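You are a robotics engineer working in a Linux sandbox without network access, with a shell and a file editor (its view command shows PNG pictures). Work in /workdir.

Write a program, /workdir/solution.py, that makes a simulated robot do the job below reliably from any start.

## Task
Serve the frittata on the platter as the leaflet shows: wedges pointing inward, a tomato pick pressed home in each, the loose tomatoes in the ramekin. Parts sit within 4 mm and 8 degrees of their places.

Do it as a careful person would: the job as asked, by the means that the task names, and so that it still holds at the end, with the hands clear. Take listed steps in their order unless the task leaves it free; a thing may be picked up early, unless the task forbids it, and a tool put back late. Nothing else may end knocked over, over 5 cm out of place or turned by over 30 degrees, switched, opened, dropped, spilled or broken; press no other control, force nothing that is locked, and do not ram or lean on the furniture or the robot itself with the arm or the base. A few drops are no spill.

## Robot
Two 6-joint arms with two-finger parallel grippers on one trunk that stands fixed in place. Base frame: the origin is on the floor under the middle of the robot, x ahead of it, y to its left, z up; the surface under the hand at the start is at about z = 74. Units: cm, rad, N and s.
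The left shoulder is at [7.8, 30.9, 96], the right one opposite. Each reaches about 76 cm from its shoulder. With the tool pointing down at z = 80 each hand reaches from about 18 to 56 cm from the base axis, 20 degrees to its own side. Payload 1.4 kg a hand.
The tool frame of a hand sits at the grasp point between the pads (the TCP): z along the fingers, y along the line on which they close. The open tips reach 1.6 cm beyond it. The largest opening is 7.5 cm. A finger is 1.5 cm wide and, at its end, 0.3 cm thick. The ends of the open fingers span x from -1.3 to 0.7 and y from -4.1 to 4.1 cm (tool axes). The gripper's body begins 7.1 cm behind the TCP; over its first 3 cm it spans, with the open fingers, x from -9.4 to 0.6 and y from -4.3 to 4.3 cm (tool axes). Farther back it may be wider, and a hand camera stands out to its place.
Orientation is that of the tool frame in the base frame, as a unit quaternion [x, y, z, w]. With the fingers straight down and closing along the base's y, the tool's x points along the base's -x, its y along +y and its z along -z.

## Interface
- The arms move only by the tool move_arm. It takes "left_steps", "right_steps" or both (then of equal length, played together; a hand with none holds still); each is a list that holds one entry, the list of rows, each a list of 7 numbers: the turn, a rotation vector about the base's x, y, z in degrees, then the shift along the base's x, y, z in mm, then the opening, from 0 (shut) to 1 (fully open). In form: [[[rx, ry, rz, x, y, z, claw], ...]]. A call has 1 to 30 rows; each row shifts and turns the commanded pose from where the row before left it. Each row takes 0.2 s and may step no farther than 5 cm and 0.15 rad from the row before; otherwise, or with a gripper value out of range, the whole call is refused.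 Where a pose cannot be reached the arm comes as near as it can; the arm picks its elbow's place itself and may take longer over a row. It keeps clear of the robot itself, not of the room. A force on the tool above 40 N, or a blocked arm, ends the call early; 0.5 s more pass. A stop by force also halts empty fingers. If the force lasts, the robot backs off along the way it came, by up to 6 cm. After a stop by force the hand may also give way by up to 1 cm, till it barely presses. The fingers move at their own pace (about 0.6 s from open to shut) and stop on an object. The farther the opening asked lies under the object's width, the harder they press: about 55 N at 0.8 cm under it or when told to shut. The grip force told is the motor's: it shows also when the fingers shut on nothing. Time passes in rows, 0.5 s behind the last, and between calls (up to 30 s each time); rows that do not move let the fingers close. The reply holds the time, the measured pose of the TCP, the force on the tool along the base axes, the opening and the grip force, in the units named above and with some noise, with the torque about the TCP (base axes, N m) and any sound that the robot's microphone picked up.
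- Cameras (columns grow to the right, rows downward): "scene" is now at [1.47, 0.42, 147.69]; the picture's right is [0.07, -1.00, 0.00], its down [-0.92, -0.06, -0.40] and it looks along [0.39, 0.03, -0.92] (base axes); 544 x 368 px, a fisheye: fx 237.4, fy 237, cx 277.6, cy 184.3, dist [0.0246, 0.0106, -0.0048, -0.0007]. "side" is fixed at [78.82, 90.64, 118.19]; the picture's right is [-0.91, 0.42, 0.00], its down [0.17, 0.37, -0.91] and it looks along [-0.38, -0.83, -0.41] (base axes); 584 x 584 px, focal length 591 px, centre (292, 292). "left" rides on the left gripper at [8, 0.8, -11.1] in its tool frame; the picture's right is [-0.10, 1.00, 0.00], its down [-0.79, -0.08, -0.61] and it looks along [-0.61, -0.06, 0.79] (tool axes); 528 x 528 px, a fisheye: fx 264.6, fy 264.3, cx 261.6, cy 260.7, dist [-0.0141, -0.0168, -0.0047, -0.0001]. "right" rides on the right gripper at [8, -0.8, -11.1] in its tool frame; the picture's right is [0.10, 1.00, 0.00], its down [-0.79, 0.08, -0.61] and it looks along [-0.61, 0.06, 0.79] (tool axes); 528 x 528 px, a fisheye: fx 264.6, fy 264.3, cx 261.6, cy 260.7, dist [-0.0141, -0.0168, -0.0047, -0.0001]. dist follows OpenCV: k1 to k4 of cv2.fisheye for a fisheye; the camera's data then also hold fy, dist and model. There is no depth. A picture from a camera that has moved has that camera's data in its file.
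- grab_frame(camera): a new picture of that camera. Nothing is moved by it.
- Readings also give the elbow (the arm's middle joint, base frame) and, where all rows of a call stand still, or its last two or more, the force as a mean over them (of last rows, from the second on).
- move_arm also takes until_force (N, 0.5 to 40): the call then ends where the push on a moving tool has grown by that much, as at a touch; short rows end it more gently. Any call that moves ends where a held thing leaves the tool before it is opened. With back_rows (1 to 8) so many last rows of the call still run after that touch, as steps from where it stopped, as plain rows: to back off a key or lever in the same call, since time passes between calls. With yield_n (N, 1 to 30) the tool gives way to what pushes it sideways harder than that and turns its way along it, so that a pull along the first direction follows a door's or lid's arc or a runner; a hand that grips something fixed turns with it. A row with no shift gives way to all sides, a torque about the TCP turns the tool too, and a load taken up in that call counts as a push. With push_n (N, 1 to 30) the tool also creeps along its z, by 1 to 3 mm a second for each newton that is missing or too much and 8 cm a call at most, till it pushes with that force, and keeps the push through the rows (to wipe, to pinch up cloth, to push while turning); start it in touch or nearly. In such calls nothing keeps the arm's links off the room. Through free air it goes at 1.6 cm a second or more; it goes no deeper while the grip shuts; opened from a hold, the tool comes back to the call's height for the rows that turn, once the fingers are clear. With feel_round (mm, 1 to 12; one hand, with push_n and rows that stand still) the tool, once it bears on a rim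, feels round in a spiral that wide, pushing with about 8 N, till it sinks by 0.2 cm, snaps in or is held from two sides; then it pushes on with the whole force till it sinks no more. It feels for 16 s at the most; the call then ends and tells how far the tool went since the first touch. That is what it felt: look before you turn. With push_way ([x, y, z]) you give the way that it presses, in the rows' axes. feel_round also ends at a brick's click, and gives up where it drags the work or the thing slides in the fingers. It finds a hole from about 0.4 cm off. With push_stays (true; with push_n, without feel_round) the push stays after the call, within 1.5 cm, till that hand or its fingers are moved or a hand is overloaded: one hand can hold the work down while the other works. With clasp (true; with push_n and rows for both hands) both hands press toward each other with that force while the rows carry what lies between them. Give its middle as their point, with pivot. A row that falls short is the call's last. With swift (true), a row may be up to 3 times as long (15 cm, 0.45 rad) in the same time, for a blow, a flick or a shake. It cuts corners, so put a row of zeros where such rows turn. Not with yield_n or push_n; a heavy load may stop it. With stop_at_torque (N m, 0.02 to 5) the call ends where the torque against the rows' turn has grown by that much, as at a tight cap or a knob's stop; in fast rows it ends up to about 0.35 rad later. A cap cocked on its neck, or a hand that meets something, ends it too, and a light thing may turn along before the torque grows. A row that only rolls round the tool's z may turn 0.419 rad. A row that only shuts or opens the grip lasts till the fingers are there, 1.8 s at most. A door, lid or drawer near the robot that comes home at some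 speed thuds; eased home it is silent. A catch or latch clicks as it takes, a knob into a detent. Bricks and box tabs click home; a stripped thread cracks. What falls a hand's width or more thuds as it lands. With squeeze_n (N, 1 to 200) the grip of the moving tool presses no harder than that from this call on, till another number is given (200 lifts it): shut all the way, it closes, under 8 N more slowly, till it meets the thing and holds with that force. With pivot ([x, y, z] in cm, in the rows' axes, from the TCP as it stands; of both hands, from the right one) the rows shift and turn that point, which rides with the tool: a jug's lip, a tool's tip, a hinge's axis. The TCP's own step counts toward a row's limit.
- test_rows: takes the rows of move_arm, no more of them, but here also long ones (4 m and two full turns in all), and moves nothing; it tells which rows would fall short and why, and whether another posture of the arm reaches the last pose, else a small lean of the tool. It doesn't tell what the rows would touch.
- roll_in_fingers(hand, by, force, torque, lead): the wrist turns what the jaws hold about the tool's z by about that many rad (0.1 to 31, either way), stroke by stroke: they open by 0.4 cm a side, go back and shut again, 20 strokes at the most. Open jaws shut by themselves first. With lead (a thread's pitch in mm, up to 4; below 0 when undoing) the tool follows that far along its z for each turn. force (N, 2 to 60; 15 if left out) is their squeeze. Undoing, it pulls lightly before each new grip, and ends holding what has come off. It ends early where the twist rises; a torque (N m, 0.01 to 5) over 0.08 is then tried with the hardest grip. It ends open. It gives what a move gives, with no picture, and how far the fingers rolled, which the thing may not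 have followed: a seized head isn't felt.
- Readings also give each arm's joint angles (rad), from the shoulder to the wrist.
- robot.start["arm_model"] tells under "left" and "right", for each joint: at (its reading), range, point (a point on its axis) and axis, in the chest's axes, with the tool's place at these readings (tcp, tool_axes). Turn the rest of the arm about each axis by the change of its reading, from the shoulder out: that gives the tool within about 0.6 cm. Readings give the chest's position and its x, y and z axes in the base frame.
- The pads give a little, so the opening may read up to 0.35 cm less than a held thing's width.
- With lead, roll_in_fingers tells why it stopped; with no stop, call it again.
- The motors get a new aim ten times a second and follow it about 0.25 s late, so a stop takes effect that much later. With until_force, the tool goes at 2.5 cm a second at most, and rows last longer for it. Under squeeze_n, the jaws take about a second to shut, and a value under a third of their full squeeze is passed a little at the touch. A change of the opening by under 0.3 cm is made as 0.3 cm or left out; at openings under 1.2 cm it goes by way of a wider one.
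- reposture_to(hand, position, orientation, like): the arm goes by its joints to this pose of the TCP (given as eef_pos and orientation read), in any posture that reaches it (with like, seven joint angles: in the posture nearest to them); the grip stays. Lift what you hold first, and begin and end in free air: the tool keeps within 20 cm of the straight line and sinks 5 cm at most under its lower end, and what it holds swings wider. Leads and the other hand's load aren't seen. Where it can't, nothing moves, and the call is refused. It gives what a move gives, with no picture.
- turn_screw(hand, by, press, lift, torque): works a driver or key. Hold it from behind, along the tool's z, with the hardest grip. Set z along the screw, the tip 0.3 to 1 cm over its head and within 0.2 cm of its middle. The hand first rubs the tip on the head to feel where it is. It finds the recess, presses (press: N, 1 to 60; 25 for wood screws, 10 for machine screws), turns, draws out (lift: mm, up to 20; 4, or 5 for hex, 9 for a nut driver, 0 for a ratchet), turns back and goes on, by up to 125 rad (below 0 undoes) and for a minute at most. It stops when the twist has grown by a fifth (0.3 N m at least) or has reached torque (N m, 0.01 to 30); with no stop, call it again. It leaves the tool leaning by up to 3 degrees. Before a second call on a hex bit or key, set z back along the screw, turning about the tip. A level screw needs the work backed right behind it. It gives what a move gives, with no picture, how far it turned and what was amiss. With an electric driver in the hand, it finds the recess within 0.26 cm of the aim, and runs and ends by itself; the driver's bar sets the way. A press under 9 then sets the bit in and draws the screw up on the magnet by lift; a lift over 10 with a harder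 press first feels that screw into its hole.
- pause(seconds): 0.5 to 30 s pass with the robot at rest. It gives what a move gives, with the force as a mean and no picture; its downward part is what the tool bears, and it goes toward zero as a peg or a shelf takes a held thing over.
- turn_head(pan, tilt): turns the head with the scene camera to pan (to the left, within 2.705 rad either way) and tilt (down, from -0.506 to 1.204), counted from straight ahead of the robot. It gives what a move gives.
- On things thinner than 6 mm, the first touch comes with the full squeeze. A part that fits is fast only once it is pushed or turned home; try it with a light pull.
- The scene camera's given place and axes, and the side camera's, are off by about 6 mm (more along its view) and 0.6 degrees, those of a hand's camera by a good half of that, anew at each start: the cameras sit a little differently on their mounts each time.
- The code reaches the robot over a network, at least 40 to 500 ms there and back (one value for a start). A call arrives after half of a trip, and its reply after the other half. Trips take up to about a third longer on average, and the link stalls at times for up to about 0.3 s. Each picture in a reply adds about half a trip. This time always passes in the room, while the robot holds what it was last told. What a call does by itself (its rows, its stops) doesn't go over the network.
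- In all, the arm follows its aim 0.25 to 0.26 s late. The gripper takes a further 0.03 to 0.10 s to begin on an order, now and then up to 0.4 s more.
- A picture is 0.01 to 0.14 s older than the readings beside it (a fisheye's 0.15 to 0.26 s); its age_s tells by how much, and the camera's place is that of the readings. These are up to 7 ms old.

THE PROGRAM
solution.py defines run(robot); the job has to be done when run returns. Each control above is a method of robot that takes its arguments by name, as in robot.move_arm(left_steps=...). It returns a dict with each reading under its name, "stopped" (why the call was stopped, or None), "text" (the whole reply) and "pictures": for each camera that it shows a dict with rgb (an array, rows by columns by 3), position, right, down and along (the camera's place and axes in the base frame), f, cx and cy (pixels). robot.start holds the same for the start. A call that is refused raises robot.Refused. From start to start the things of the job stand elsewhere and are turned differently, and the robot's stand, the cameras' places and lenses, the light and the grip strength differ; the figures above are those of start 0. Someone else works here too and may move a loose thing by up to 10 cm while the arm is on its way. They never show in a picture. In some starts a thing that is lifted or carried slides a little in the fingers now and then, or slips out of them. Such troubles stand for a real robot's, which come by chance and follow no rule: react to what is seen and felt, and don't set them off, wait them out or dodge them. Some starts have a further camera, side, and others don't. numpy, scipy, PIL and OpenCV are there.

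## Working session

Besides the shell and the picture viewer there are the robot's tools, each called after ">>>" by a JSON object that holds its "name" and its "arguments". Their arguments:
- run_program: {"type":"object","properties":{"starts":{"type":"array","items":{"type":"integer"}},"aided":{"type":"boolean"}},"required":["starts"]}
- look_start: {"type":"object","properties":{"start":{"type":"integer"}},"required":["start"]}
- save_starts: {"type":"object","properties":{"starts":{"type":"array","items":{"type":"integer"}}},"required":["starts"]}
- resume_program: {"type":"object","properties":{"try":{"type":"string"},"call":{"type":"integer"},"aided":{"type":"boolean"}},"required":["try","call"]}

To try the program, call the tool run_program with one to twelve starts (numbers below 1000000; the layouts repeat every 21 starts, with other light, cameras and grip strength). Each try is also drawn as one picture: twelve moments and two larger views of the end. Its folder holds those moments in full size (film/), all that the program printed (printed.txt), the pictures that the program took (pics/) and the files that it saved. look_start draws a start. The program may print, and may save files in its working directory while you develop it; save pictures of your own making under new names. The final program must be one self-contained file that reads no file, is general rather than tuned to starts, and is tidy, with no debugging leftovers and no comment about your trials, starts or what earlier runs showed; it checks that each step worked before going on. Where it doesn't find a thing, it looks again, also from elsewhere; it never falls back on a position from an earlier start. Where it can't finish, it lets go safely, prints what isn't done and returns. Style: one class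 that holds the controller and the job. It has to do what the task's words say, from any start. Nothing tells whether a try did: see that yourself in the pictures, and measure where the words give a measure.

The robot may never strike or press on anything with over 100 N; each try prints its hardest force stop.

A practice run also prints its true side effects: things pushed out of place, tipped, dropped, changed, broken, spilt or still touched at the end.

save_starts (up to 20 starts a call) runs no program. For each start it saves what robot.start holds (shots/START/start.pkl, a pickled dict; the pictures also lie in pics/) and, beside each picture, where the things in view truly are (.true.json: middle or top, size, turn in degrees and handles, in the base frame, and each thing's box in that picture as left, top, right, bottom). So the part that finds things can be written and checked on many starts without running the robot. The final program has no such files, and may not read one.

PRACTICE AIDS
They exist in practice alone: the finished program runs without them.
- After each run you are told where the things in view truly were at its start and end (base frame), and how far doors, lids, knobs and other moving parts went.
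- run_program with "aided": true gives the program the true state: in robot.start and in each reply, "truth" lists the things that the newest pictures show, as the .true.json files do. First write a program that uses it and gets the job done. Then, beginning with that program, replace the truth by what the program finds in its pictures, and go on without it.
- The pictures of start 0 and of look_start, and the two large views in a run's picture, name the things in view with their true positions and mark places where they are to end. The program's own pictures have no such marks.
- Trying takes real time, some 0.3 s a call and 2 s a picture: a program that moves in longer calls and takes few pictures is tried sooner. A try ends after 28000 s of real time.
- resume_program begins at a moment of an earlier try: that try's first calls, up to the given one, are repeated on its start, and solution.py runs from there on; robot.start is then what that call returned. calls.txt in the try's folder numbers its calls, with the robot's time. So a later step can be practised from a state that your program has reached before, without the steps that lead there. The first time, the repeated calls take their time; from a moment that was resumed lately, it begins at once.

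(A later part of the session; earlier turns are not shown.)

```bash
cd /workdir; cat src/c_room.py; sed -n 1,250p src/d_plan.py
```

```text
# ---------------------------------------------------------------- obstacles

TALL = 30.0
BODY_MIDDLE, BODY_HALF = np.array([0.0, 0.0, 80.0]), np.array([18.0, 46.5, 9.0])


def unknown_heights():
    """What is taken for granted before the survey: the room above the middle of the table is free."""
    return np.where((MAP[..., 0] > 72) | (MAP[..., 1] < -43.5), TALL, 8.0)


def strangeness(view, things):
    """For each pixel, from 0 to 1: how unlike wood its colour is, and the same with dark patches counted in."""
    yellow, red, light = np.moveaxis(view.colour - view.arm.table, -1, 0)
    coloured = np.max([-yellow / 0.14, -red / 0.07, (yellow - np.maximum(red, 0)) / 0.2, red / 0.35], 0)
    dark = cv2.morphologyEx(light, cv2.MORPH_BLACKHAT, np.ones((35, 35))) / 0.4
    known = np.zeros(light.shape, np.uint8)
    for part, frame in parts_of(things):
        cv2.fillPoly(known, [np.int32(project(view, apply(frame, outline(part, apply(inverse(frame), pos(view.eye)))[0])))], 1)
    return np.clip(2 * np.dstack([coloured, np.maximum(coloured, dark)]) - 1.3, 0, 1) * (1 - cv2.dilate(known, np.ones((5, 5))))[..., None]


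def map_heights(views, things):
    """The height of whatever else stands on the table: up to where many views see bare wood through it."""
    heights, left = np.zeros(MAP.shape[:2] + (2,)), np.ones(MAP.shape[:2], bool)
    for part, frame in parts_of(things):
        spots = (apply(frame, part.points) - MAP[0, 0])[:, 1::-1] / CELL
        left &= cv2.fillConvexPoly(np.zeros(left.shape), cv2.convexHull(np.int32(spots.round())), 1) == 0
    left = np.dstack([ndimage.binary_erosion(left, iterations=2, border_value=1)] * 2)
    blockers = parts_of(thing for thing in things if thing.kind in ("ramekin", "wedge"))
    images = [strangeness(view, things) for view in views]
    for level in np.r_[0.8:8:0.8, 9:TALL:2]:
        cells = left[..., 1].copy()
        points, covered, total, weights = MAP[cells] + level * UP, 0, 0, 1e-4
        for view, image in zip(views, images):
            pixels, seen = in_sight(view, points, blockers)
            weight = (seen / norm(points - pos(view.eye)))[:, None]
            total, weights = total + weight * sample(image, pixels), weights + weight
            covered += in_sight(view, points)[1][:, None]
        left[cells] &= np.where(covered > 1, total > 0.6 * weights, unknown_heights()[cells][:, None] > level)
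        left = ndimage.binary_opening(left, np.ones((2, 2, 1)))
        heights[left] = level + (0.8 if level < 8 else 2)
    # The robot's own body shows behind the map's near edge. What is merely dark and flat is a shadow.
    heights[:10] = heights[10]
    return np.where(heights[..., 1] > 3.5, heights[..., 1], heights[..., 0])


def distance_field(heights):
    """The distance to the nearest obstacle, up to 7 cm, in layers above the table."""
    flat = np.array([cv2.distanceTransform((heights <= z).astype(np.uint8), cv2.DIST_L2, 5) for z in np.arange(0, TALL, CELL)])
    flat = np.clip((flat - 1) * CELL, -CELL, 7)
    field = flat.copy()
    for i in range(1, int(7 / CELL)):
        field[i:] = np.minimum(field[i:], np.hypot(flat[:-i], (i - 0.5) * CELL))
    return np.moveaxis(field, 0, -1)


def room_around(scene, points, radii=0.0):
    """The distance from points or spheres to the mapped obstacles, the robot's body, the things and the table.

    The table's top is known best of all, so it counts as a little farther off than it is.
    """
    flat = points.reshape(-1, 3)
    room = ndimage.map_coordinates(scene.field, ((flat - MAP[0, 0]) / CELL).T, order=1, mode="nearest")
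    room = np.minimum(room, (np.abs(flat - BODY_MIDDLE) - BODY_HALF).max(1) - 1.5)
    low = np.flatnonzero(flat[:, 2] < TABLE + 13)
    for thing in scene.things:
        span = max(norm(part.middle) + part.size for part in thing.parts) + 4
        near = low[norm(flat[low] - pos(thing.pose)) < span]
        room[near] = np.minimum(room[near], distance_to(thing, flat[near]))
    return np.minimum(room.reshape(points.shape[:-1]) - radii, np.maximum(2 * (points[..., 2] - radii - TABLE) + 0.1, -1))


def clearance(scene, arm, q, gap, load=None):
    """For each posture, the least room around the hand, the links and the points of a load, given in the tool's frame.

    The other arm counts as parked.
    """
    tools, (links, radii) = tool_pose(arm, q), link_spheres(arm, q)
    points, radii = [hand_points(tools, gap), links], np.r_[HAND[:, 3], radii]
    if load is not None:
        points, radii = points + [apply(tools, load)], np.r_[radii, np.zeros(len(load))]
    return np.minimum(room_around(scene, np.concatenate(points, -2), radii).min(-1), apart(arm_spheres(arm, q), arm.rival) - 6.5)


def apart(spheres, other_spheres):
    (mine, my_radii), (theirs, their_radii) = spheres, other_spheres
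    return (norm(mine[..., :, None, :] - theirs[..., None, :, :]) - my_radii[:, None] - their_radii).min((-1, -2))


# ---------------------------------------------------------------- planning

HOVER = 4.5
TILTS = deg(np.r_[-45:30:7.5, 30:48:4, 49:60:2])
FLIPS = np.array([0, np.pi])
RIM_GAP = 2.0
CORNERS = 3.85


def strain(arm, q):
    """What speaks against postures for coming near a joint's stop or the end of the reach; infinite beyond it.

    A plan that is made with an empty hand keeps some room for how the grasp turns out.
    """
    room = joint_room(arm, q) + 0.05 * bool(arm.load)
    return np.where(room < 0, np.inf, 12 * np.maximum(0.25 - room, 0) ** 2 + 5 * np.maximum(0.8 - q[..., 2], 0) ** 2)


def crowding(room):
    return np.where(room < 0.05, np.inf, 6 * np.maximum(0.8 - room, 0) ** 2)


def raised(arm, tool, height):
    """The pose from which the hand comes down to this one. A wedge comes tip first, past the ramekin's flaring rim."""
    if not arm.load:
        return backed(tool, height)
    return shifted(tool, height * (UP + 0.3 * (arm.load.kind == "wedge") * rot(tool) @ arm.held[:3, 0]))


def entry_strain(arm, tools):
    above = strain(arm, joint_angles(arm, backed(tools, HOVER)))
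    return strain(arm, joint_angles(arm, tools)) + 0.3 * (np.minimum(above, 10) if arm.load else above)


def entry_room(scene, arm, tools, gaps):
    """The least room around the hand on its way down to these poses; the fingertips alone rule out most of them."""
    gaps = gaps + np.zeros(len(tools))
    room = room_around(scene, hand_points(tools, gaps, HAND[HAND[:, 2] > 0])).min(-1)
    for height in 0, 1, 2.5:
        k = room > -0.1
        room[k] = np.minimum(room[k], clearance(scene, arm, joint_angles(arm, backed(tools[k], height)), gaps[k]) + 0.15 * height)
    return room


def without(scene, *things):
    return Record(things=but(scene.things, *things), field=scene.field, lane=scene.lane)


def cheapest(costs, surcharge):
    """The index and the total of the best choice, where the surcharge is too slow to be reckoned for all."""
    order = np.argsort(costs)[:np.isfinite(costs).sum()]
    best, least = None, np.inf
    for first in range(0, len(order), 200):
        chunk = order[first:first + 200]
        if costs[chunk[0]] >= least - 0.05:
            break
        totals = costs[chunk] + surcharge(chunk)
        if totals.min() < least:
            best, least = chunk[totals.argmin()], totals.min()
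    return best, least


def on_its_side(thing):
    return thing.kind == "wedge" and abs(thing.pose[2, 2]) < 0.6


def tip_angle(held):
    """How far a held pick's tip points from the fingers' way toward the camera."""
    return np.arctan2(-held[..., 0, 2], -held[..., 2, 2])


def pinches_slice(held):
    """Whether fingers that close on a pick's tomato would meet the slice under it first."""
    x, y, z = np.moveaxis(apply(held, ring(1.33, -1.28, 24)), -1, 0)
    front, back = (np.interp(-z, -FINGER[:, 0], FINGER[:, i]) for i in (1, 2))
    return ((np.abs(y) > 1.1) & (z < 1.7) & (x < front + 0.1) & (x > back - 0.1)).any(-1)


def grasps(thing):
    """Poses of the tool that take hold of a thing, its width there, the openings to come with, and what speaks against each."""
    at, banks, shallow = pos(thing.pose), deg(np.arange(-32, 33, 8)), 0
    if thing.kind == "ramekin":
        around, spare, flip, skew, bank, tilt = grid(deg(np.arange(0, 360, 15)), [2.2], FLIPS, deg([-30, -15, 0, 15, 30]), 2 * banks[2:-2], TILTS)
        seats = pose(about(2, around) @ about(0, deg(-15)), at + 3.8 * polar(around + np.pi / 2) + 2.2 * UP)
        widths, costs = 0.4, (skew / 0.3) ** 2 + (bank / 0.25) ** 2
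    elif on_its_side(thing):
        spare, flip, skew, bank, tilt = grid([1.9], FLIPS, deg([-12, 0, 12]), banks[1:-1], TILTS)
        seats = pose(about(2, heading(thing.pose[:3, 2]) + np.pi / 2), apply(thing.pose, [2.1, 0.7 * np.sign(thing.pose[2, 1]), 0]))
        widths, costs = 2.5, (skew / 0.25) ** 2 + (bank / 0.22) ** 2
    elif thing.kind == "wedge":
        # A wedge is safest between its two corners. Its tapered sides may slide out; there the fingers bear with
        # that edge of theirs which is nearest to the wide end.
        along, rise, spare, flip, skew, bank, tilt = grid([0.6, 1.4, 2.3, CORNERS], [0, 0.4], [1.4, 2.3], FLIPS, deg([-10, 0, 10]), banks[1:-1], TILTS)
        edges = apply(placed(tool_rotation(flip, 0 * bank, tilt), PAD, (rise - 0.1)[:, None] * UP), FINGER_EDGES)
        high, low = (np.where(edges[..., 2] < level, edges[..., 0], -9).max(1) for level in (1.1, 0.1))
        bearing = np.where(along < CORNERS, high, np.mean(edges[..., 0], 1, where=edges[..., 2] < 1.1))
        seats = thing.pose @ pose(np.eye(3), np.c_[along - bearing, 0 * along, rise - 0.1])
        widths = 2.85 + 0.56 * along
        costs = (skew / 0.2) ** 2 + (bank / 0.22) ** 2 + rise + (along < CORNERS) * (2 + (along - 1.4) ** 2 + 2 * (high - low) ** 2)
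    elif thing.kind == "tomato":
        rise, shallow, spare, flip, skew, bank, tilt = grid([0, 0.2, 0.35], [0, 1], [0.8, 1.6], FLIPS, deg(np.arange(-90, 90, 10)), banks, TILTS)
        seats, widths, costs = pose(np.eye(3), at + rise[:, None] * UP), 2.3, (bank / 0.4) ** 2 + (rise / 0.25) ** 2
    else:
        # A pick is taken by its tomato, or else by its stick on either side, or by its knob.
        spot, rise, spare, flip, skew, bank, tilt = grid(range(6), [0, 0.25], [0.9, 1.7, 2.5], FLIPS, deg(np.arange(-40, 41, 10)), banks, TILTS)
        along, shallow, widths, costs = np.array([[0, 0, 2.3, 0], [0.3, 0, 2.3, 0.3], [0.2, 1, 2.3, 4],
                                                  [-2.9, 0, 0.15, 5], [2.4, 0, 0.15, 3], [3.2, 0, 0.45, 3]])[spot].T
        seats = pose(about(2, heading(thing.pose[:3, 2])), at + np.outer(along, thing.pose[:3, 2]) + rise[:, None] * UP)
        costs = costs + (bank / 0.4) ** 2 + (spare > 2)
    tools = seats @ placed(tool_rotation(flip + skew, bank, tilt), PAD + np.outer(shallow, FINGERTIP - PAD), np.zeros(3))
    if thing.kind == "pick":
        lift = np.maximum(TABLE + 0.03 - hand_points(tools, widths + spare, HAND[HAND[:, 2] > 1.5])[..., 2].min(1), 0)
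        tools, rise, k = shifted(tools, np.outer(lift, UP)), rise + lift, widths > 1
        held = inverse(tools) @ thing.pose
        costs += (held[:, 1, 2] / np.where(k, 0.25, 0.4)) ** 2 + np.where(rise < 0.55, (rise / 0.25) ** 2, np.inf)
        costs[k] += 2 * pinches_slice(held[k])
    return Record(tools=tools, widths=widths + 0 * spare, gaps=widths + spare, costs=costs + 3 * shallow + 0.5 * (tilt - 0.25) ** 2)


def has_shifted(thing, before):
    """Whether a thing lies so differently that a grasp does not fit any more; a pick's lean does not matter."""
    tilt = 5 * (thing.kind != "pick")
    return norm(twist_to(before, thing.pose) * [tilt, tilt, 5, 1, 1, 1]) > 1.2


def plan_grasp(scene, arm, thing, places=None, limit=np.inf):
    """The best grasp from which the thing can go to one of the places; with none given, a pick is to be pivoted."""
    options = grasps(thing)
    costs = options.costs + entry_strain(arm, options.tools)
    able = costs < limit
    tools, gaps, costs = options.tools[able], options.gaps[able], costs[able]
    holds, ends = inverse(thing.pose) @ tools, tools.copy()
    if places:
        onward = np.full(len(tools), np.inf)
        for frame, cost in zip(places.frames, places.costs):
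            totals = cost + strain(arm, joint_angles(arm, frame @ holds))
            ends[totals < onward], onward = frame @ holds[totals < onward], np.minimum(onward, totals)
        costs = costs + onward
    elif thing.kind == "pick":
        held = inverse(holds)
        costs[(tip_angle(held) < deg(40)) | (np.abs(held[:, 1, 2]) > 0.3) | (norm(pos(held) - PAD) > 0.45)] = np.inf

    def surcharge(k):
        extra = crowding(entry_room(scene, arm, tools[k], gaps[k]))
        if places and places.firm:
            free = np.isfinite(extra)
            extra[free] += crowding(entry_room(without(scene, thing), arm, ends[k[free]], gaps[k[free]]) + 0.1)
        return extra

    best, cost = cheapest(np.where(costs < limit, costs, np.inf), surcharge)
    return None if cost >= limit else Record(arm=arm, thing=thing, tool=tools[best], gap=gaps[best], width=options.widths[able][best], cost=cost)


def choice(frames, costs=0.0, firm=True):
    """Places to which a thing may go; if they are not firm, there are more of their kind."""
    return Record(frames=frames, costs=costs + np.zeros(len(frames)), firm=firm)


def plan_release(scene, arm, places):
    """The best of the places for what the hand holds, and how wide to open there."""
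    place, spare = grid(np.arange(len(places.frames)), [1.8, 1.2, 0.7])
    tools = places.frames[place] @ inverse(arm.held)
    costs = places.costs[place] + entry_strain(arm, tools) + 0.5 * (1.8 - spare) ** 2
    costs += 0.7 * np.abs(joint_angles(arm, shifted(tools, HOVER * UP)) - arm.reading).max(1)
    best, cost = cheapest(costs, lambda k: crowding(entry_room(scene, arm, tools[k], arm.gap + spare[k]) + 0.1))
    return None if best is None else Record(frame=places.frames[place[best]], gap=arm.gap + spare[best], cost=cost)


def on_platter(platter, angle, radius, height):
    return platter.pose @ pose(about(2, angle), radius * polar(angle) + height * UP)


def slots(platter):
    return on_platter(platter, (np.arange(6) + 0.5) * SECTOR, WEDGE_PLACE, FLOOR + 1.3)


def nearest_slot(platter, wedge):
    return min(slots(platter), key=lambda slot: norm(pos(slot) - pos(wedge.pose)))


def ramekin_places(platter):
    return choice(on_platter(platter, deg(np.arange(0.0, 360, 10)), 0, FLOOR))


def tomato_places(arm, platter, ramekin, tomatoes):
    """Places in the ramekin beside the tomatoes there: the leaflet's square, from the far side, and as low as can be."""
    angle, drop = grid(deg(np.arange(0, 360, 15)), [0.1, 0.5, 0.9, 1.3, 1.8])
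    spots = pos(ramekin.pose) + 1.75 * polar(angle + heading(platter.pose[:3, 0])) + (1.58 + drop[:, None]) * UP
    costs = 0.6 * drop ** 2 + 2 * np.sin(2 * angle) ** 2 - 0.15 * (norm(spots[:, :2] - arm.base[:2]) - norm(pos(ramekin.pose)[:2] - arm.base[:2]))
    for tomato in tomatoes:
        away = spots - pos(tomato.pose)
        costs += np.where(norm(away) < 2.4, np.inf, 4 * np.maximum(2.5 - norm(away[:, :2]), 0) ** 2)
    spot, yaw, bank, tilt = grid(np.flatnonzero(np.isfinite(costs)), deg(np.arange(-60, 61, 20)), deg([-15, 0, 15]), deg(np.arange(10, 46, 7)))
    rotations = tool_rotation(heading(pos(ramekin.pose) - arm.base) + yaw, bank, tilt)
    return choice(pose(rotations @ rot(arm.held), spots[spot]), costs[spot] + bank ** 2)


def levelled(thing):
    """The rotation nearest to the thing's in which it lies at rest."""
    axis = thing.pose[:3, 2]
    if thing.kind == "pick":
        return turn_between(axis, polar(heading(axis)) - 0.08 * UP) @ rot(thing.pose)
    if on_its_side(thing):
        faces = SHAPES["wedge"][0].planes[:, :3] @ rot(thing.pose).T
        return turn_between(faces[faces[:, 2].argmin()], -UP) @ rot(thing.pose)
    return turn_between(axis, UP * np.sign(axis[2])) @ rot(thing.pose)


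def topples(thing):
    """Whether a thing that is let go in this pose falls over."""
    return thing.kind in ("wedge", "pick") and norm(twist_to(thing.pose, pose(levelled(thing), pos(thing.pose)))) > deg(16)


def ways_to_lie(thing):
    """The rotations in which a thing may be laid down, and what speaks against each.

    A wedge on its side is best leant so far that it falls flat, once the face with its hole is known.
    """
    level = levelled(thing)
    if on_its_side(thing) and thing.hole_seen:
        leant = turn(np.outer(deg([62, 54]), np.cross(level[:, 2], UP))) @ level
        return np.array([*leant, level, rot(thing.pose)]), np.array([0, 1, 8, 14])
    return np.array([level, rot(thing.pose)]), np.array([0, 8])


def spare_places(scene, arm, user, thing, count=3):
    """Free places on the table where an arm can lay a thing so that it is handy for the arm that is to use it."""
    x, y = grid(np.arange(25, 68, 2.0), np.arange(-50, 53, 2.0))
    spots, scene, size = np.c_[x, y, TABLE + 0 * x], without(scene, thing), norm(corners(thing)).max()
    low, high = (room_around(scene, spots[:, None] + np.vstack([ring(0, z, 1), ring(size / 2, z, 8), ring(size, z, 16)])).min(1) for z in (0.6, 2.5))
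    costs = np.where(low < 0.9, 400, 0.5 * (5.1 - high) ** 2) + 0.02 * norm(spots - pos(thing.pose)) + 2 * (x < 26)
    for base, weight in (arm.base, 0.3), (user.base, 1.5):
        costs += weight * (np.maximum(np.abs(norm(spots[:, :2] - base[:2]) - 38) - 4, 0) / 4) ** 2
    costs += np.interp(norm(spots[:, None] - scene.lane).min(1) - RIM - size, [1.6, 2, 3.5, 5.5], [200, 4, 1, 0])
    best = np.argsort(costs)[:min(4 * count, max((costs < 400).sum(), 1)):4]
    ways, drawbacks = ways_to_lie(thing)
    spot, yaw, way = grid(best, deg(np.arange(0, 360, 15)), range(len(ways)))
    rotations = about(2, yaw) @ ways[way]
    frames = pose(rotations, spots[spot] + (0.03 - (rotations[:, 2] @ corners(thing).T).min(1))[:, None] * UP)
    # A wedge that lies crosswise can be taken from either end; a pick is best taken from beyond its tip.
    outward = heading(spots[spot] - user.base)
    off = {"wedge": wrap(heading(rotations[:, :, 0]) + np.pi / 2 - outward, np.pi),
           "pick": wrap(heading(rotations[:, :, 2]) - outward)}.get(thing.kind, 0)
    return choice(frames, costs[spot] - costs[best[0]] + 2 * off ** 2 + drawbacks[way], firm=False)


def plan_shove(scene, arm, wedge):
    """A push with the shut fingertips that swings the tip of a wedge round to where it can be taken."""
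```

```bash
cd /workdir; sed -n 251,430p src/d_plan.py; cat src/e_motion.py
```

```text
    level = placed(about(2, heading(wedge.pose[:3, 0])), [-2.6, 0, 0], apply(wedge.pose, [-2.6, 0, 0]))
    yaw, bank, tilt = grid(heading(pos(wedge.pose) - arm.base) + deg(np.arange(-90, 91, 15)), deg([-30, -15, 0, 15, 30]), TILTS)
    plans = []
    for side, sweep, rise in itertools.product((1, -1), (1.5, 3), (0, 0.6)):
        start, end = apply(level, [[-2.6, 2.6 * side, rise], [-2.6, -sweep * side, rise]])
        after = level @ placed(about(2, side * np.arctan((sweep + 1) / 5.3)), [2.7, 0, 0], [2.7, 0, 0])
        starts, ends = (placed(tool_rotation(yaw, bank, tilt), FINGERTIP, point) for point in (start, end))
        off = wrap(heading(after[:3, 0]) - heading(pos(after) - arm.base), np.pi)
        costs = entry_strain(arm, starts) + entry_strain(arm, ends) + bank ** 2 + 0.5 * tilt ** 2 + 2 * off ** 2
        costs += 0.3 * (norm(pos(after) - arm.base) - norm(pos(wedge.pose) - arm.base))
        costs += 3 * max(1.5 - room_around(without(scene, wedge), apply(after, corners(wedge)).clip([0, -99, TABLE + 2])).min(), 0)
        best, cost = cheapest(costs, lambda k: crowding(entry_room(scene, arm, starts[k], 0.0))
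                              + crowding(entry_room(without(scene, wedge), arm, ends[k], 0.0)))
        if best is not None:
            plans.append(Record(start=starts[best], end=ends[best], after=after, cost=cost))
    return min(plans, key=lambda plan: plan.cost, default=None)


def workplace(scene, arms, platter):
    """A place for the platter at which both arms reach all over it."""
    spots = np.stack(grid(np.arange(41.5, 50, 0.5), platter.pose[1, 3] + np.arange(-3, 3.1, 0.5), [TABLE]), -1)
    fixed = without(scene, platter, *(thing for thing in scene.things if thing.kind not in FIXTURES))
    room = room_around(fixed, spots[:, None] + ring(RIM, 1, 48)).min(1)
    costs = 8 * np.maximum(2 - room, 0) ** 2 + 0.02 * sum(norm(spots - arm.base) ** 2 for arm in arms)
    return spots[costs.argmin()]


def plan_slide(scene, arm, platter, way):
    """The best pinch on the rim with which a hand can draw the platter along a way, or else push it."""
    behind, off, flip, lean, tilt = grid(FLIPS, deg(np.arange(-12, 13, 3)), FLIPS, deg([0, 10, 20, 30]), deg(np.arange(-40, 41, 10)))
    around = heading(way) + behind + off
    seats = pose(about(2, around - np.pi / 2) @ about(0, -lean), pos(platter.pose) + 14.12 * polar(around) + 1.03 * UP)
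    tools = seats @ placed(tool_rotation(flip, 0 * flip, tilt), FINGERTIP, np.zeros(3))
    costs = entry_strain(arm, tools) + entry_strain(arm, shifted(tools, way)) + 3 * (lean - 0.45) ** 2 + tilt ** 2 + 20 * off ** 2 + behind
    around_it = without(scene, platter, *(thing for thing in scene.things if rides(platter, thing)))
    best, cost = cheapest(costs, lambda k: crowding(0.15 + np.minimum(entry_room(scene, arm, tools[k], RIM_GAP),
                                                                      entry_room(around_it, arm, shifted(tools[k], way), RIM_GAP))))
    return None if best is None else Record(arm=arm, tool=tools[best], cost=cost)


PEG = np.array([0.1, 0.0, 0.7])
PEG_RADIUS = 3.1
# A pick is turned in the fingers until its tip leans by this much from their way.
TIP_ANGLE = deg(41)


def peg_poses(tool, held, rotation, angles, backs=0.0):
    """Poses of the helping hand whose shut fingertips lie across the stick of a held pick at these angles, or so far short of it."""
    angles, backs = np.broadcast_arrays(np.atleast_1d(angles), backs)
    offsets = PEG_RADIUS * np.stack([np.sin(angles), np.full(len(angles), -held[1, 2]), np.cos(angles)], -1)
    return placed(rotation, PEG + np.outer(backs, UP), apply(tool, pos(held) + offsets))


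def plan_pivot(scene, arm, helper):
    """Where the two hands meet to turn a pick: the holding hand's pose and the helping hand's rotation."""
    spots = np.stack(grid(np.arange(34, 45, 2), np.arange(-16, 1, 2), TABLE + np.arange(10, 20)), -1)
    yaw = heading(spots - helper.base)
    tools = placed(tool_rotation(yaw + np.pi / 2, 0 * yaw, deg(10) + 0 * yaw), PAD, spots)
    rotations = about(2, yaw) @ about(1, deg(-65)) @ about(2, -np.pi / 2) @ DOWNWARD
    pegs = joint_angles(helper, np.array([peg_poses(tool, arm.held, rotation, deg([150, 90, 30])) for tool, rotation in zip(tools, rotations)]))
    q = joint_angles(arm, tools)
    costs = strain(arm, q) + strain(helper, pegs).max(1) + 0.15 * spots[:, 2] + 0.004 * norm(spots[:, :2] - [41, -6]) ** 2
    swept = PAD + np.vstack([ring(4, 0, 12)[:, [0, 2, 1]]])
    best, _ = cheapest(costs, lambda k: crowding(np.minimum(clearance(scene, arm, q[k], arm.gap, swept),
                                                            clearance(scene, helper, pegs[k], 0.0).min(1)) - 1.5))
    if best is None:
        raise RuntimeError("no room to turn the pick")
    return tools[best], rotations[best]


def pick_places(wedge, held):
    """Poses of a held pick that stands pressed home in a wedge."""
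    upright = turn_between(held[:3, 2], UP) @ rot(held)
    return choice(pose(about(2, deg(np.arange(0, 360, 6))) @ upright, apply(wedge.pose, PICK_SEAT)))


def off_midline(thing, held):
    """How far the middle of a held thing, where the pads touch it, lies to one side of the tool's axis."""
    axis = {"wedge": held[:3, 0], "pick": held[:3, 2]}.get(thing.kind, np.zeros(3))
    return held[1, 3] + axis[1] * (axis @ (PAD - pos(held)))


def centred(arm, thing, held):
    """The pose of a thing in the hand, kept near the middle between the fingers, where good pictures have shown that to be."""
    aside = off_midline(thing, held) - np.median(arm.midlines)
    return held if thing.kind == "ramekin" else shifted(held, [0, np.clip(aside, -0.08, 0.08) - aside, 0])


def load_points(arm):
    """The corners of what the hand holds, in the tool's frame."""
    if arm.load:
        return apply(arm.held, np.vstack([part.points[::1 + len(part.points) // 20] for part in arm.load.parts]))
    return None


def detours(arm, start, goal):
    """Lists of postures that end at the goal: the direct way first, then higher ones and ones nearer to the robot."""
    def lifted(q, up, back):
        return joint_angles(arm, shifted(tool_pose(arm, q), up * UP - back * polar(q[0])))

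    yield [goal]
    for up, back in ((3, 0), (6, 0), (6, 6), (12, 4), (16, 14)):
        yield [lifted((start + goal) / 2, up, back), goal]
        yield [lifted(start, up, back), lifted(goal, up, back), goal]
        yield [lifted(start, up, back), lifted((start + goal) / 2, up + 3, back + 8), lifted(goal, up, back), goal]


def postures(start, stations):
    return np.vstack([np.linspace(a, b, int(3 + np.abs(b - a).max() / 0.03)) for a, b in zip([start, *stations], stations)])


def plan_way(scene, arm, start, goal, gap):
    """Postures that lead to the goal clear of everything: the first of the usual ways that does, or the best one bent at random."""
    load, random = load_points(arm), np.random.default_rng()
    needed = min(1.5, clearance(scene, arm, np.array([start, goal]), gap, load).min() - 0.15)
    room = min(-0.15, joint_room(arm, np.array([start, goal])).min() - 0.02)

    def lack(stations):
        path = postures(start, stations)
        return np.maximum(needed - clearance(scene, arm, path, gap, load), 0) + 10 * np.maximum(room - joint_room(arm, path), 0)

    ways = []
    for stations in detours(arm, start, goal):
        ways.append((lack(stations).sum(), stations))
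        if ways[-1][0] == 0:
            return stations
    least, best = min((way for way in ways if len(way[1]) == 4), key=lambda way: way[0])
    for _ in range(400):
        bend = random.normal(0, random.choice([0.05, 0.15]), (4, 6)) * random.integers(0, 2, (4, 1)) * [[1], [1], [1], [0]]
        least, best = min((least, best), (lack(best + bend).sum(), best + bend), key=lambda way: way[0])
        if least == 0:
            break
    if lack(best).max() > max(needed - 0.7, 0.1):
        raise RuntimeError("no free way for the %s arm" % arm.name)
    return best


def viewpoint(scene, arm, point, earlier=(), wanted=UP, distances=(6, 10)):
    """A posture from which the hand's camera looks at a point, from another side than the earlier views did."""
    yaw, bank, tilt, aside, ahead = grid(heading(point - arm.base) + deg(np.arange(-100, 101, 20)), deg([-30, -15, 0, 15, 30]),
                                         deg(np.arange(-30, 46, 15)), [2.5, 7], distances)
    tools = placed(tool_rotation(yaw, bank, tilt), np.c_[aside, 0 * aside, ahead], point)
    q, sights = joint_angles(arm, tools), unit(pos(tools @ arm.seat) - point)
    costs = 4 * (1 - sights @ wanted) + 0.3 * np.abs(q - arm.reading).max(1) + 0.05 * ahead + strain(arm, q)
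    costs[pos(tools)[:, 2] - point[2] < 0.6 * distances[0]] = np.inf
    for view in earlier:
        costs += 3 * np.exp(-(norm(sights - unit(pos(view.eye) - point)) / 0.45) ** 2)
    best, _ = cheapest(costs, lambda k: crowding(clearance(scene, arm, q[k], FULL_GAP, load_points(arm)) - 1.2))
    if best is None:
        raise RuntimeError("no place to look from")
    return q[best]


def in_place(things, platter, thing, tolerance):
    """Whether a thing is where the leaflet shows it."""
    served = [other for other in things if other.home]
    if thing.kind == "tomato":
        spots = [apply(inverse(other.pose), pos(thing.pose)) for other in served if other.kind == "ramekin"]
        return any(norm(spot[:2]) < 2.8 and spot[2] < 2.6 for spot in spots)
    if thing.kind == "pick":
        return False
    # The ramekin is centred by its ring as soon as it stands on the floor.
    places, tolerance = (slots(platter), tolerance) if thing.kind == "wedge" else (ramekin_places(platter).frames, 0.45)
    errors = np.array([twist_to(place, thing.pose) for place in places])
    return bool(((norm(errors[:, 3:5]) < tolerance) & (np.abs(errors[:, 5]) < 0.4) & (norm(errors[:, :3]) < deg(6))).any())


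def rides(platter, thing):
    return thing is not platter and norm(apply(inverse(platter.pose) @ thing.pose, corners(thing))[:, :2]).max() < RIM


def rim_gap(thing, places):
    """How near the platter's rim comes to a thing if the platter is at these places."""
    return norm((apply(thing.pose, corners(thing))[:, None] - places)[..., :2]).min() - RIM


def in_the_way(thing, lane):
    return rim_gap(thing, lane[-1]) < 1.2 or rim_gap(thing, lane) < min(rim_gap(thing, lane[0]) - 1, 0.5)


# ---------------------------------------------------------------- the controller and the job

HOME = {"left": pose(DOWNWARD, [28, 37, 97]), "right": pose(DOWNWARD, [28, -33, 97])}
# Postures of the survey: the TCP's place, then yaw, bank and tilt in degrees.
SURVEY = {
    "right": [(33, -33, 100, 15, -10, 35), (40, -9, 90, 15, 40, 45), (44, 2, 89, -25, -5, 40), (33, -22, 88, -40, 0, 0),
              (57, -27, 89, 0, -10, 30), (59, -31, 89, 5, -5, 20), (55, -11, 88, 75, 10, 40), (33, 1, 89, 70, -10, 15),
              (48, -33, 91, 70, -10, -25), (48, -22, 87, 110, 0, -20), (33, -34, 88, 50, -10, -15)],
    "left": [(37, 46, 92, 10, 5, 10), (42, 8, 88, 0, -15, 45), (42, 9, 89, 65, 0, -20), (38, 18, 87, 40, 0, -25),
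             (57, 20, 90, -20, -35, 30), (54, 40, 98, 0, -5, 25), (49, 42, 93, -25, -20, 30), (30, 46, 92, 0, -30, 35),
             (41, 22, 89, -75, 40, 45), (54, 40, 90, -80, 15, -25), (48, -1, 95, -90, 20, 10)],
}
ORDER = ("ramekin", "tomato", "wedge", "pick")
PATIENCE = 14
MOST_STEPS = 120
GENTLY, SNUGLY, FIRMLY, NO_LIMIT = 3, 14, 21, 200
# An order to close farther than this counts as one to shut, with the full squeeze.
LEAST_GAP = 0.17


def survey_poses(arm):
    return [pose(tool_rotation(*deg(row[3:])), row[:3]) for row in SURVEY[arm.name]]


class FrittataServer:
    """Drives both arms and does the job. A step that goes wrong raises RuntimeError and is tried anew."""

    def __init__(self, robot):
        self.robot, self.reply = robot, robot.start
        self.left, self.right = self.arms = [read_arm(robot.start, hand) for hand in HANDS]
        for arm in self.arms:
            arm.command = read_angles(arm, self.read_pose(arm))
            arm.seat = inverse(self.read_pose(arm)) @ camera_pose(robot.start["pictures"][arm.name])
            arm.rival = arm_spheres(self.other(arm), joint_angles(self.other(arm), HOME[self.other(arm).name]))
            arm.midlines = [0.0]
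            arm.way, arm.claw, arm.load, arm.held, arm.grip = np.zeros(6), 1.0, None, None, 0.0
            arm.lag, arm.lag_doubt = np.r_[LAG_MEAN.ravel(), np.zeros(6)], np.diag(np.r_[LAG_SPREAD ** 2, np.diag(OFFSET_DOUBT)])
        self.take(robot.start)
        self.scene = Record(things=[], field=distance_field(unknown_heights()), lane=None)
        self.platter, self.lost = None, []
        self.troubled, self.checked, self.failures, self.searches = False, False, Counter(), Counter()

    # ------------------------------------------------------------ readings and commands

    def read_pose(self, arm):
        return pose(Rotation.from_quat(self.reply[arm.name + "_orientation"]).as_matrix(), self.reply[arm.name + "_eef_pos"])

    def take(self, reply):
        self.reply = reply
        for arm in self.arms:
            arm.reading = read_angles(arm, self.read_pose(arm))
            arm.gap, arm.squeeze = reply[arm.name + "_finger_gap"], reply[arm.name + "_gripper_force"]

    def other(self, arm):
        return self.right if arm is self.left else self.left

    def send(self, arms, commands, **options):
        """Plays a list of commanded joint angles for each arm; tells whether all of it ran."""
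        paths = [np.clip([arm.command, *path], np.maximum(arm.low, [-9, -9, 0.05, -9, -9, -9]) + 0.005,
                         arm.high - 0.005) for arm, path in zip(arms, commands)]
        coarse, times = [tool_pose(arm, path) for arm, path in zip(arms, paths)], [0]
        for i in range(len(paths[0]) - 1):
            twists = np.array([twist_to(poses[i], poses[i + 1]) for poses in coarse])
            count = int(max(norm(twists[:, :3]).max() / 0.125, norm(twists[:, 3:]).max() / 4)) + 1
            times += list(i + np.arange(1, count + 1) / count)
        paths = [np.stack([np.interp(times, np.arange(len(path)), joint) for joint in path.T], -1) for path in paths]
        for first in range(0, len(times) - 1, 30):
            rows = {}
            for arm, path in zip(arms, paths):
                poses = tool_pose(arm, np.vstack([arm.command, path[first + 1:first + 31]]))
                rows[arm.name + "_steps"] = [[np.r_[np.degrees(step[:3]), 10 * step[3:], arm.claw].tolist()
                                              for step in map(twist_to, poses, poses[1:])]]
            self.take(self.robot.move_arm(**rows, **options))
            short = re.search(r"out of reach.*?row (\d+)", self.reply["text"])
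            for arm, path in zip(arms, paths):
                arm.command = path[first:first + 31][int(short[1]) if short else -1]
                arm.lag_doubt[24:, 24:] += OFFSET_DOUBT * bool(short)
            if self.reply["stopped"]:
                self.take_stop()
            if self.reply["stopped"] or short:
                return False
        return True

    def take_stop(self):
        """After a stop the robot counts its rows from where the hands are."""
        for arm in self.arms:
            arm.command, arm.lag[24:] = arm.reading, 0
            arm.lag_doubt[24:], arm.lag_doubt[:, 24:] = 0, 0
            arm.lag_doubt[24:, 24:] = OFFSET_DOUBT
            if arm.load and "(%s hand): the held thing left" % arm.name in self.reply["stopped"]:
                self.lose_load(arm)

    def follow(self, arms, paths, touching=False, **options):
        """Leads the arms through true joint angles, with commands that allow for their flaws and their friction.

        At the end the joints are eased, or else the next jolt would make them slip on.
        """
        commands, ways = [], []
        for arm, path in zip(arms, paths):
            at, way, steps = true_angles(arm), np.zeros(6), []
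            for goal in path:
                moving = (np.abs(goal - at) > 0.002) | (way * (goal - at) > 0)
                way, at = np.where(moving, np.sign(goal - at), way), np.where(moving, goal, at)
                reading, flank = at, np.where(way, way, arm.way)
                for _ in range(2):
                    reading = reading + at - true_angles(arm, reading, flank)
                steps.append(command_for(arm, reading, np.where(way, way, REST_DRIVE * flank)))
            commands.append(steps + steps[-1:] * 3 + [command_for(arm, reading, REST_DRIVE * flank)])
            ways.append(way)
        arrived = self.send(arms, commands, **options)
        for arm, way, steps in zip(arms, ways, commands):
            arm.way = np.where(way, way, arm.way)
            if arrived and not touching and way.any():
                self.learn_lag(arm, steps[-2], way)
        if not arrived:
            raise RuntimeError(self.reply["stopped"] or "a pose was out of reach")

    @staticmethod
    def learn_lag(arm, command, way):
        """A Kalman step on how far the joints that moved trail their command."""
        terms = lag_terms(arm, arm.reading, way)[way != 0]
        surprise = (command - arm.reading)[way != 0] * 1e3 - terms @ arm.lag
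        arm.lag_doubt[24:, 24:] += np.diag([0.02] * 3 + [0.3] * 3)
        spread = terms @ arm.lag_doubt @ terms.T + 6 * np.eye(len(terms))
        if surprise @ np.linalg.solve(spread, surprise) > 60:
            # In a small step the hand has met something; in a large one the commanded pose is not what it was taken for.
            if not way.all():
                return
            arm.lag_doubt[24:, 24:] += np.diag([20] * 3 + [50] * 3) ** 2
            spread = terms @ arm.lag_doubt @ terms.T + 6 * np.eye(len(terms))
        gain = arm.lag_doubt @ terms.T @ np.linalg.inv(spread)
        arm.lag += gain @ surprise
        arm.lag_doubt -= gain @ terms @ arm.lag_doubt

    def fingers(self, arm, gap, squeeze=NO_LIMIT):
        arm.claw = min(gap / FULL_GAP, 1.0)
        for _ in range(1 if gap else 2):
            self.send([arm], [[arm.command]], squeeze_n=squeeze)

    def close_on(self, arm, width):
        """Closes the fingers by position until they press lightly; tells whether they did so near this width.

        A mere limit on the squeeze can be passed at the touch, by enough to dent food.
        """
        margin, step = 0.2 + 0.2 * width, arm.gap - width + 0.03
        for _ in range(4):
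            # The fingers go by whole millimetres, and by three more if that leaves them short of the order.
            self.fingers(arm, max(arm.gap - round(step, 1) + 0.02, LEAST_GAP))
            if arm.squeeze > 1.1 or arm.gap < width - margin:
                break
            step = 0.3
        return arm.squeeze > 1.1 and abs(arm.gap - width) < margin

    def relax(self, arms):
        """Takes the push out of arms that were sent farther than they got."""
        self.send(arms, [[command_for(arm, arm.reading, REST_DRIVE * arm.way)] * 2 for arm in arms])

    # ------------------------------------------------------------ moves

    def swing(self, arm, *stations):
        """Goes through postures by the joints. What a picture told of the hand's own place holds only nearby."""
        if np.abs(stations[-1] - arm.reading).max() > 0.4:
            arm.slack = np.zeros(6)
        path, pace = [true_angles(arm)], 0.06 if arm.load else 0.09
        for station in stations:
            start = path[-1]
            path += [start + t * (station - start) for t in eased(int(4 + np.abs(station - start).max() / pace))]
        self.follow([arm], [path[1:]])

    def line(self, arm, goal, pace=1.2, **options):
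        """Leads the tool straight to a pose."""
        start = true_pose(arm)
        twist = twist_to(start, goal)
        count = int(max(6, 2 + norm(twist[3:]) / pace, 2 + norm(twist[:3]) / 0.06))
        self.follow([arm], [joint_angles(arm, np.array([nudged(start, t * twist) for t in eased(count)]))], **options)

    def settle(self, arm, goal, tolerance=0.12, point=PAD, tries=4, **options):
        """Brings a point of the tool to where it is in this pose, with less heed to its height."""
        for _ in range(tries):
            q = true_angles(arm)
            lack = norm((apply(goal, point) - apply(tool_pose(arm, q), point)) * [1, 1, 0.5])
            step = trim(arm, q, goal, point)
            if lack < tolerance or not step.any():
                return
            if lack > 0.6:
                self.line(arm, goal, **options)
            else:
                self.follow([arm], [q + np.outer(eased(6), step)], **options)

    def descend(self, arm, goal, height=1.6):
        self.settle(arm, backed(goal, height), 0.2, tries=2)
        self.settle(arm, goal)

    def rise(self, arm):
        self.line(arm, raised(arm, true_pose(arm), HOVER), touching=True)

    def hover(self, arm, goal):
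        self.travel(arm, joint_angles(arm, raised(arm, goal, HOVER)))

    def travel(self, arm, goal, meeting=False):
        """Goes to a posture by a way that keeps clear of everything; the other arm makes way."""
        start, other = true_angles(arm), self.other(arm)
        stations = plan_way(self.scene, arm, start, goal, arm.gap if arm.load else arm.claw * FULL_GAP)
        between = apart(arm_spheres(arm, postures(start, stations)), arm_spheres(other, true_angles(other)))
        if not meeting and (between.min() < min(7, between[0] - 0.5) or between[-1] < 10):
            self.park(other)
        self.swing(arm, *stations)

    def park(self, arm):
        if norm(pos(true_pose(arm)) - pos(HOME[arm.name])) > 3:
            self.travel(arm, joint_angles(arm, HOME[arm.name]), meeting=True)
```

```bash
cd /workdir; cat src/f_look.py
```

```text
    # ------------------------------------------------------------ looking

    def all(self, *kinds, home=None):
        return [thing for thing in self.scene.things if thing.kind in kinds and home in (None, thing.home)]

    def look(self, arm):
        view = make_view(self.robot.grab_frame(camera=arm.name)["pictures"][arm.name], arm, self.other(arm))
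        arm.reading = view.reading
        return view

    def survey(self):
        """Looks over the whole table, finds the things, maps all else and calibrates the arms."""
        views, things = [], self.scene.things
        for arm in self.arms:
            if things:
                self.park(arm)
            self.swing(arm, joint_angles(arm, HOME[arm.name]))
        for shift in (0, 3, -3)[:1 if things else 3]:
            for arm in self.arms:
                for tool in survey_poses(arm):
                    self.swing(arm, joint_angles(arm, shifted(tool, [-abs(shift), shift, abs(shift)])))
                    views.append(self.look(arm))
                self.swing(arm, joint_angles(arm, HOME[arm.name]))
                arm.table = table_colour([view for view in views if view.arm is arm])
            things[:] = still_there(views, things)
            make_out(views, things, self.arms)
            if not any(missing(things, kind) for kind in COUNTS):
                break
        for arm in self.arms:
            arm.flaw_mean, arm.flaw_hold = arm.flaws, 1e6 * np.diag(FLAW_SPREAD ** -2)
        if not self.all("platter"):
            raise RuntimeError("the platter was not found")
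        self.platter, self.lost = self.all("platter")[0], []
        align_ribs(views, self.platter, but(things, self.platter))
        self.scene.field = distance_field(map_heights(views, things))
        return views

    def lose(self, thing):
        self.scene.things = but(self.scene.things, thing)
        self.lost.append(thing)

    def lose_load(self, arm):
        arm.load.pose = true_pose(arm) @ arm.held
        self.lost.append(arm.load)
        arm.load = None

    def seek(self, thing):
        """Looks for a lost thing around its last place, and then over the whole table."""
        point, views = np.r_[thing.pose[:2, 3], TABLE + 1], []
        arm = min(self.arms, key=lambda arm: norm(point - arm.base))
        area = (norm(MAP - point) < 25) & (self.scene.field[..., 0] > 0)
        for count in range(5 if thing.kind != "platter" else 0):
            self.travel(arm, viewpoint(self.scene, arm, point, views, distances=(8, 12) if count < 3 else (14, 18)))
            views.append(self.look(arm))
            if count in (2, 4):
                for found in find_things(views, self.scene.things, area):
                    found.tries = thing.tries
                    self.scene.things.append(found)
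                if not missing(self.scene.things, thing.kind):
                    return
        self.survey()

    def move_platter(self, frame):
        for thing in [thing for thing in self.scene.things if rides(self.platter, thing)]:
            thing.pose = frame @ inverse(self.platter.pose) @ thing.pose
        self.platter.pose = frame

    def observe(self, arm, focus=(), loose=(), reach=30, felt=False):
        """Takes a picture where the hand is, and fits what it holds, the things in focus and the hand's own place to it."""
        view = self.look(arm)
        if arm.load:
            arm.load.pose = view.tool @ arm.held
        self.refit([view], focus, loose, [arm.load] if arm.load else [], reach, felt)
        arm.slack = view.slack
        if arm.load:
            self.refit_load(arm, view)
        return view

    def refit_load(self, arm, view):
        """Fits what the hand holds anew, since it may have slid in the fingers."""
        load = arm.load
        load.pose = view.tool @ arm.held
        pin_depth(tie(load, 0.08, 0.08, 0.15, 0.15), view)
        if load.kind == "pick":
            # Its outline tells too little of its lean toward the camera.
            load.hold[:3, :3] += np.outer(view.tool[:3, 1], view.tool[:3, 1]) / 0.004 ** 2
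        adjust([view], [load], (6, 3, 1.5), self.scene.things, reach=16)
        share = load.shown / len(outline(load.parts[0], UP * 99)[0])
        if share > 0.4 and load.match > 0.6:
            arm.held = inverse(view.tool) @ load.pose
            if share > 0.52 and load.kind != "ramekin":
                arm.midlines.append(off_midline(load, arm.held))
        arm.held = centred(arm, load, arm.held)
        load.pose = view.tool @ arm.held

    def refit(self, views, focus=(), loose=(), others=(), reach=30, felt=False):
        """Fits the things in focus anew, of which the loose ones may be a little off; those around them are landmarks.

        A thing in focus that is not found counts as lost, unless the fingers have just felt it.
        """
        things, leeway = self.scene.things, 0.03 * len(views) ** 2
        near = [thing for thing in things if among(thing, focus) or any(
            norm(pos(thing.pose) - pos(view.tool)) < 14 + 1.5 * thing.parts[0].size for view in views)]
        before = [thing.pose for thing in near]

        def tied(thing):
            hold_still(thing, among(thing, loose), leeway)
            return pin_depth(thing, views[0]) if felt and among(thing, focus) and thing.kind == "wedge" else thing

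        for thing in loose:
            adjust(views, [tied(thing)], (5, 2.5), [*others, *but(things, thing)], reach)
        adjust(views, [tied(thing) for thing in near], (4, 2, 1.2), [*others, *but(things, *near)],
               arms=[arm for arm in self.arms if any(view.arm is arm for view in views)])
        kept = focus if len(views) > 1 else loose
        if among(self.platter, kept):
            align_ribs(views, self.platter, [*others, *but(things, self.platter)])
        after, gone = [thing.pose for thing in near], [thing for thing in focus if vanished(thing, things) and not felt]
        for thing, frame in zip(near, before):
            thing.pose = frame
        for thing in gone:
            if reach < 30 or not among(thing, loose):
                return self.refit(views, focus, [*but(loose, thing), thing], others)
            self.lose(thing)
            raise RuntimeError("the %s is not where it was" % thing.kind)
        for thing, frame in sorted(zip(near, after), key=lambda pair: pair[0] is not self.platter):
            if among(thing, kept) and among(thing, focus) and clearly_seen(thing):
                if thing is self.platter:
                    self.move_platter(frame)
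                thing.pose = frame

    def inspect(self, arm, thing, count=2):
        """Looks down on a thing from several sides and fits it anew; on the platter also all that is served there."""
        views = []
        for _ in range(count):
            self.travel(arm, viewpoint(self.scene, arm, pos(thing.pose), views))
            views.append(self.look(arm))
        served = [self.platter, *self.all("ramekin", "wedge", home=True)]
        self.refit(views, [thing, *served] if rim_gap(thing, pos(self.platter.pose)) < 0 else [thing], [thing])
        if thing.kind == "wedge" and thing.match < 0.78:
            # Its tip may have come to rest on something.
            tipped = thing.pose @ placed(about(1, deg([22, 10])), HEEL, HEEL)
            rival = fitted(views, "wedge", tipped, but(self.scene.things, thing))
            if rival.match > thing.match + 0.1:
                thing.pose, thing.match = rival.pose, rival.match
        if not clearly_seen(thing):
            self.lose(thing)
            raise RuntimeError("the %s is not seen clearly" % thing.kind)
        thing.inspected = True

    def sight_pick(self, arm):
        """Fits the pick in a hand to the pictures of both hands, at whatever angle it is."""
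        views, rivals = [self.look(arm), self.look(self.other(arm))], []
        for angle in tip_angle(arm.held), *deg([25, 45, 65, 90, 115]):
            remount(views)
            pick = make_thing("pick", views[0].tool @ pose(about(1, angle - tip_angle(arm.held)) @ rot(arm.held), pos(arm.held)))
            adjust(views, [tie(pick, 0.3, 0.3, 0.3, 0.3)], (5, 3, 1.5, 1.2), reach=10, arms=self.arms)
            rivals.append(Record(score=pick.shown * pick.match, held=inverse(views[0].tool) @ pick.pose, slack=views[1].slack))
        best = max(rivals, key=lambda rival: rival.score)
        if best.score < 20:
            raise RuntimeError("the pick is not seen in the hand")
        arm.held, self.other(arm).slack = best.held, best.slack
```

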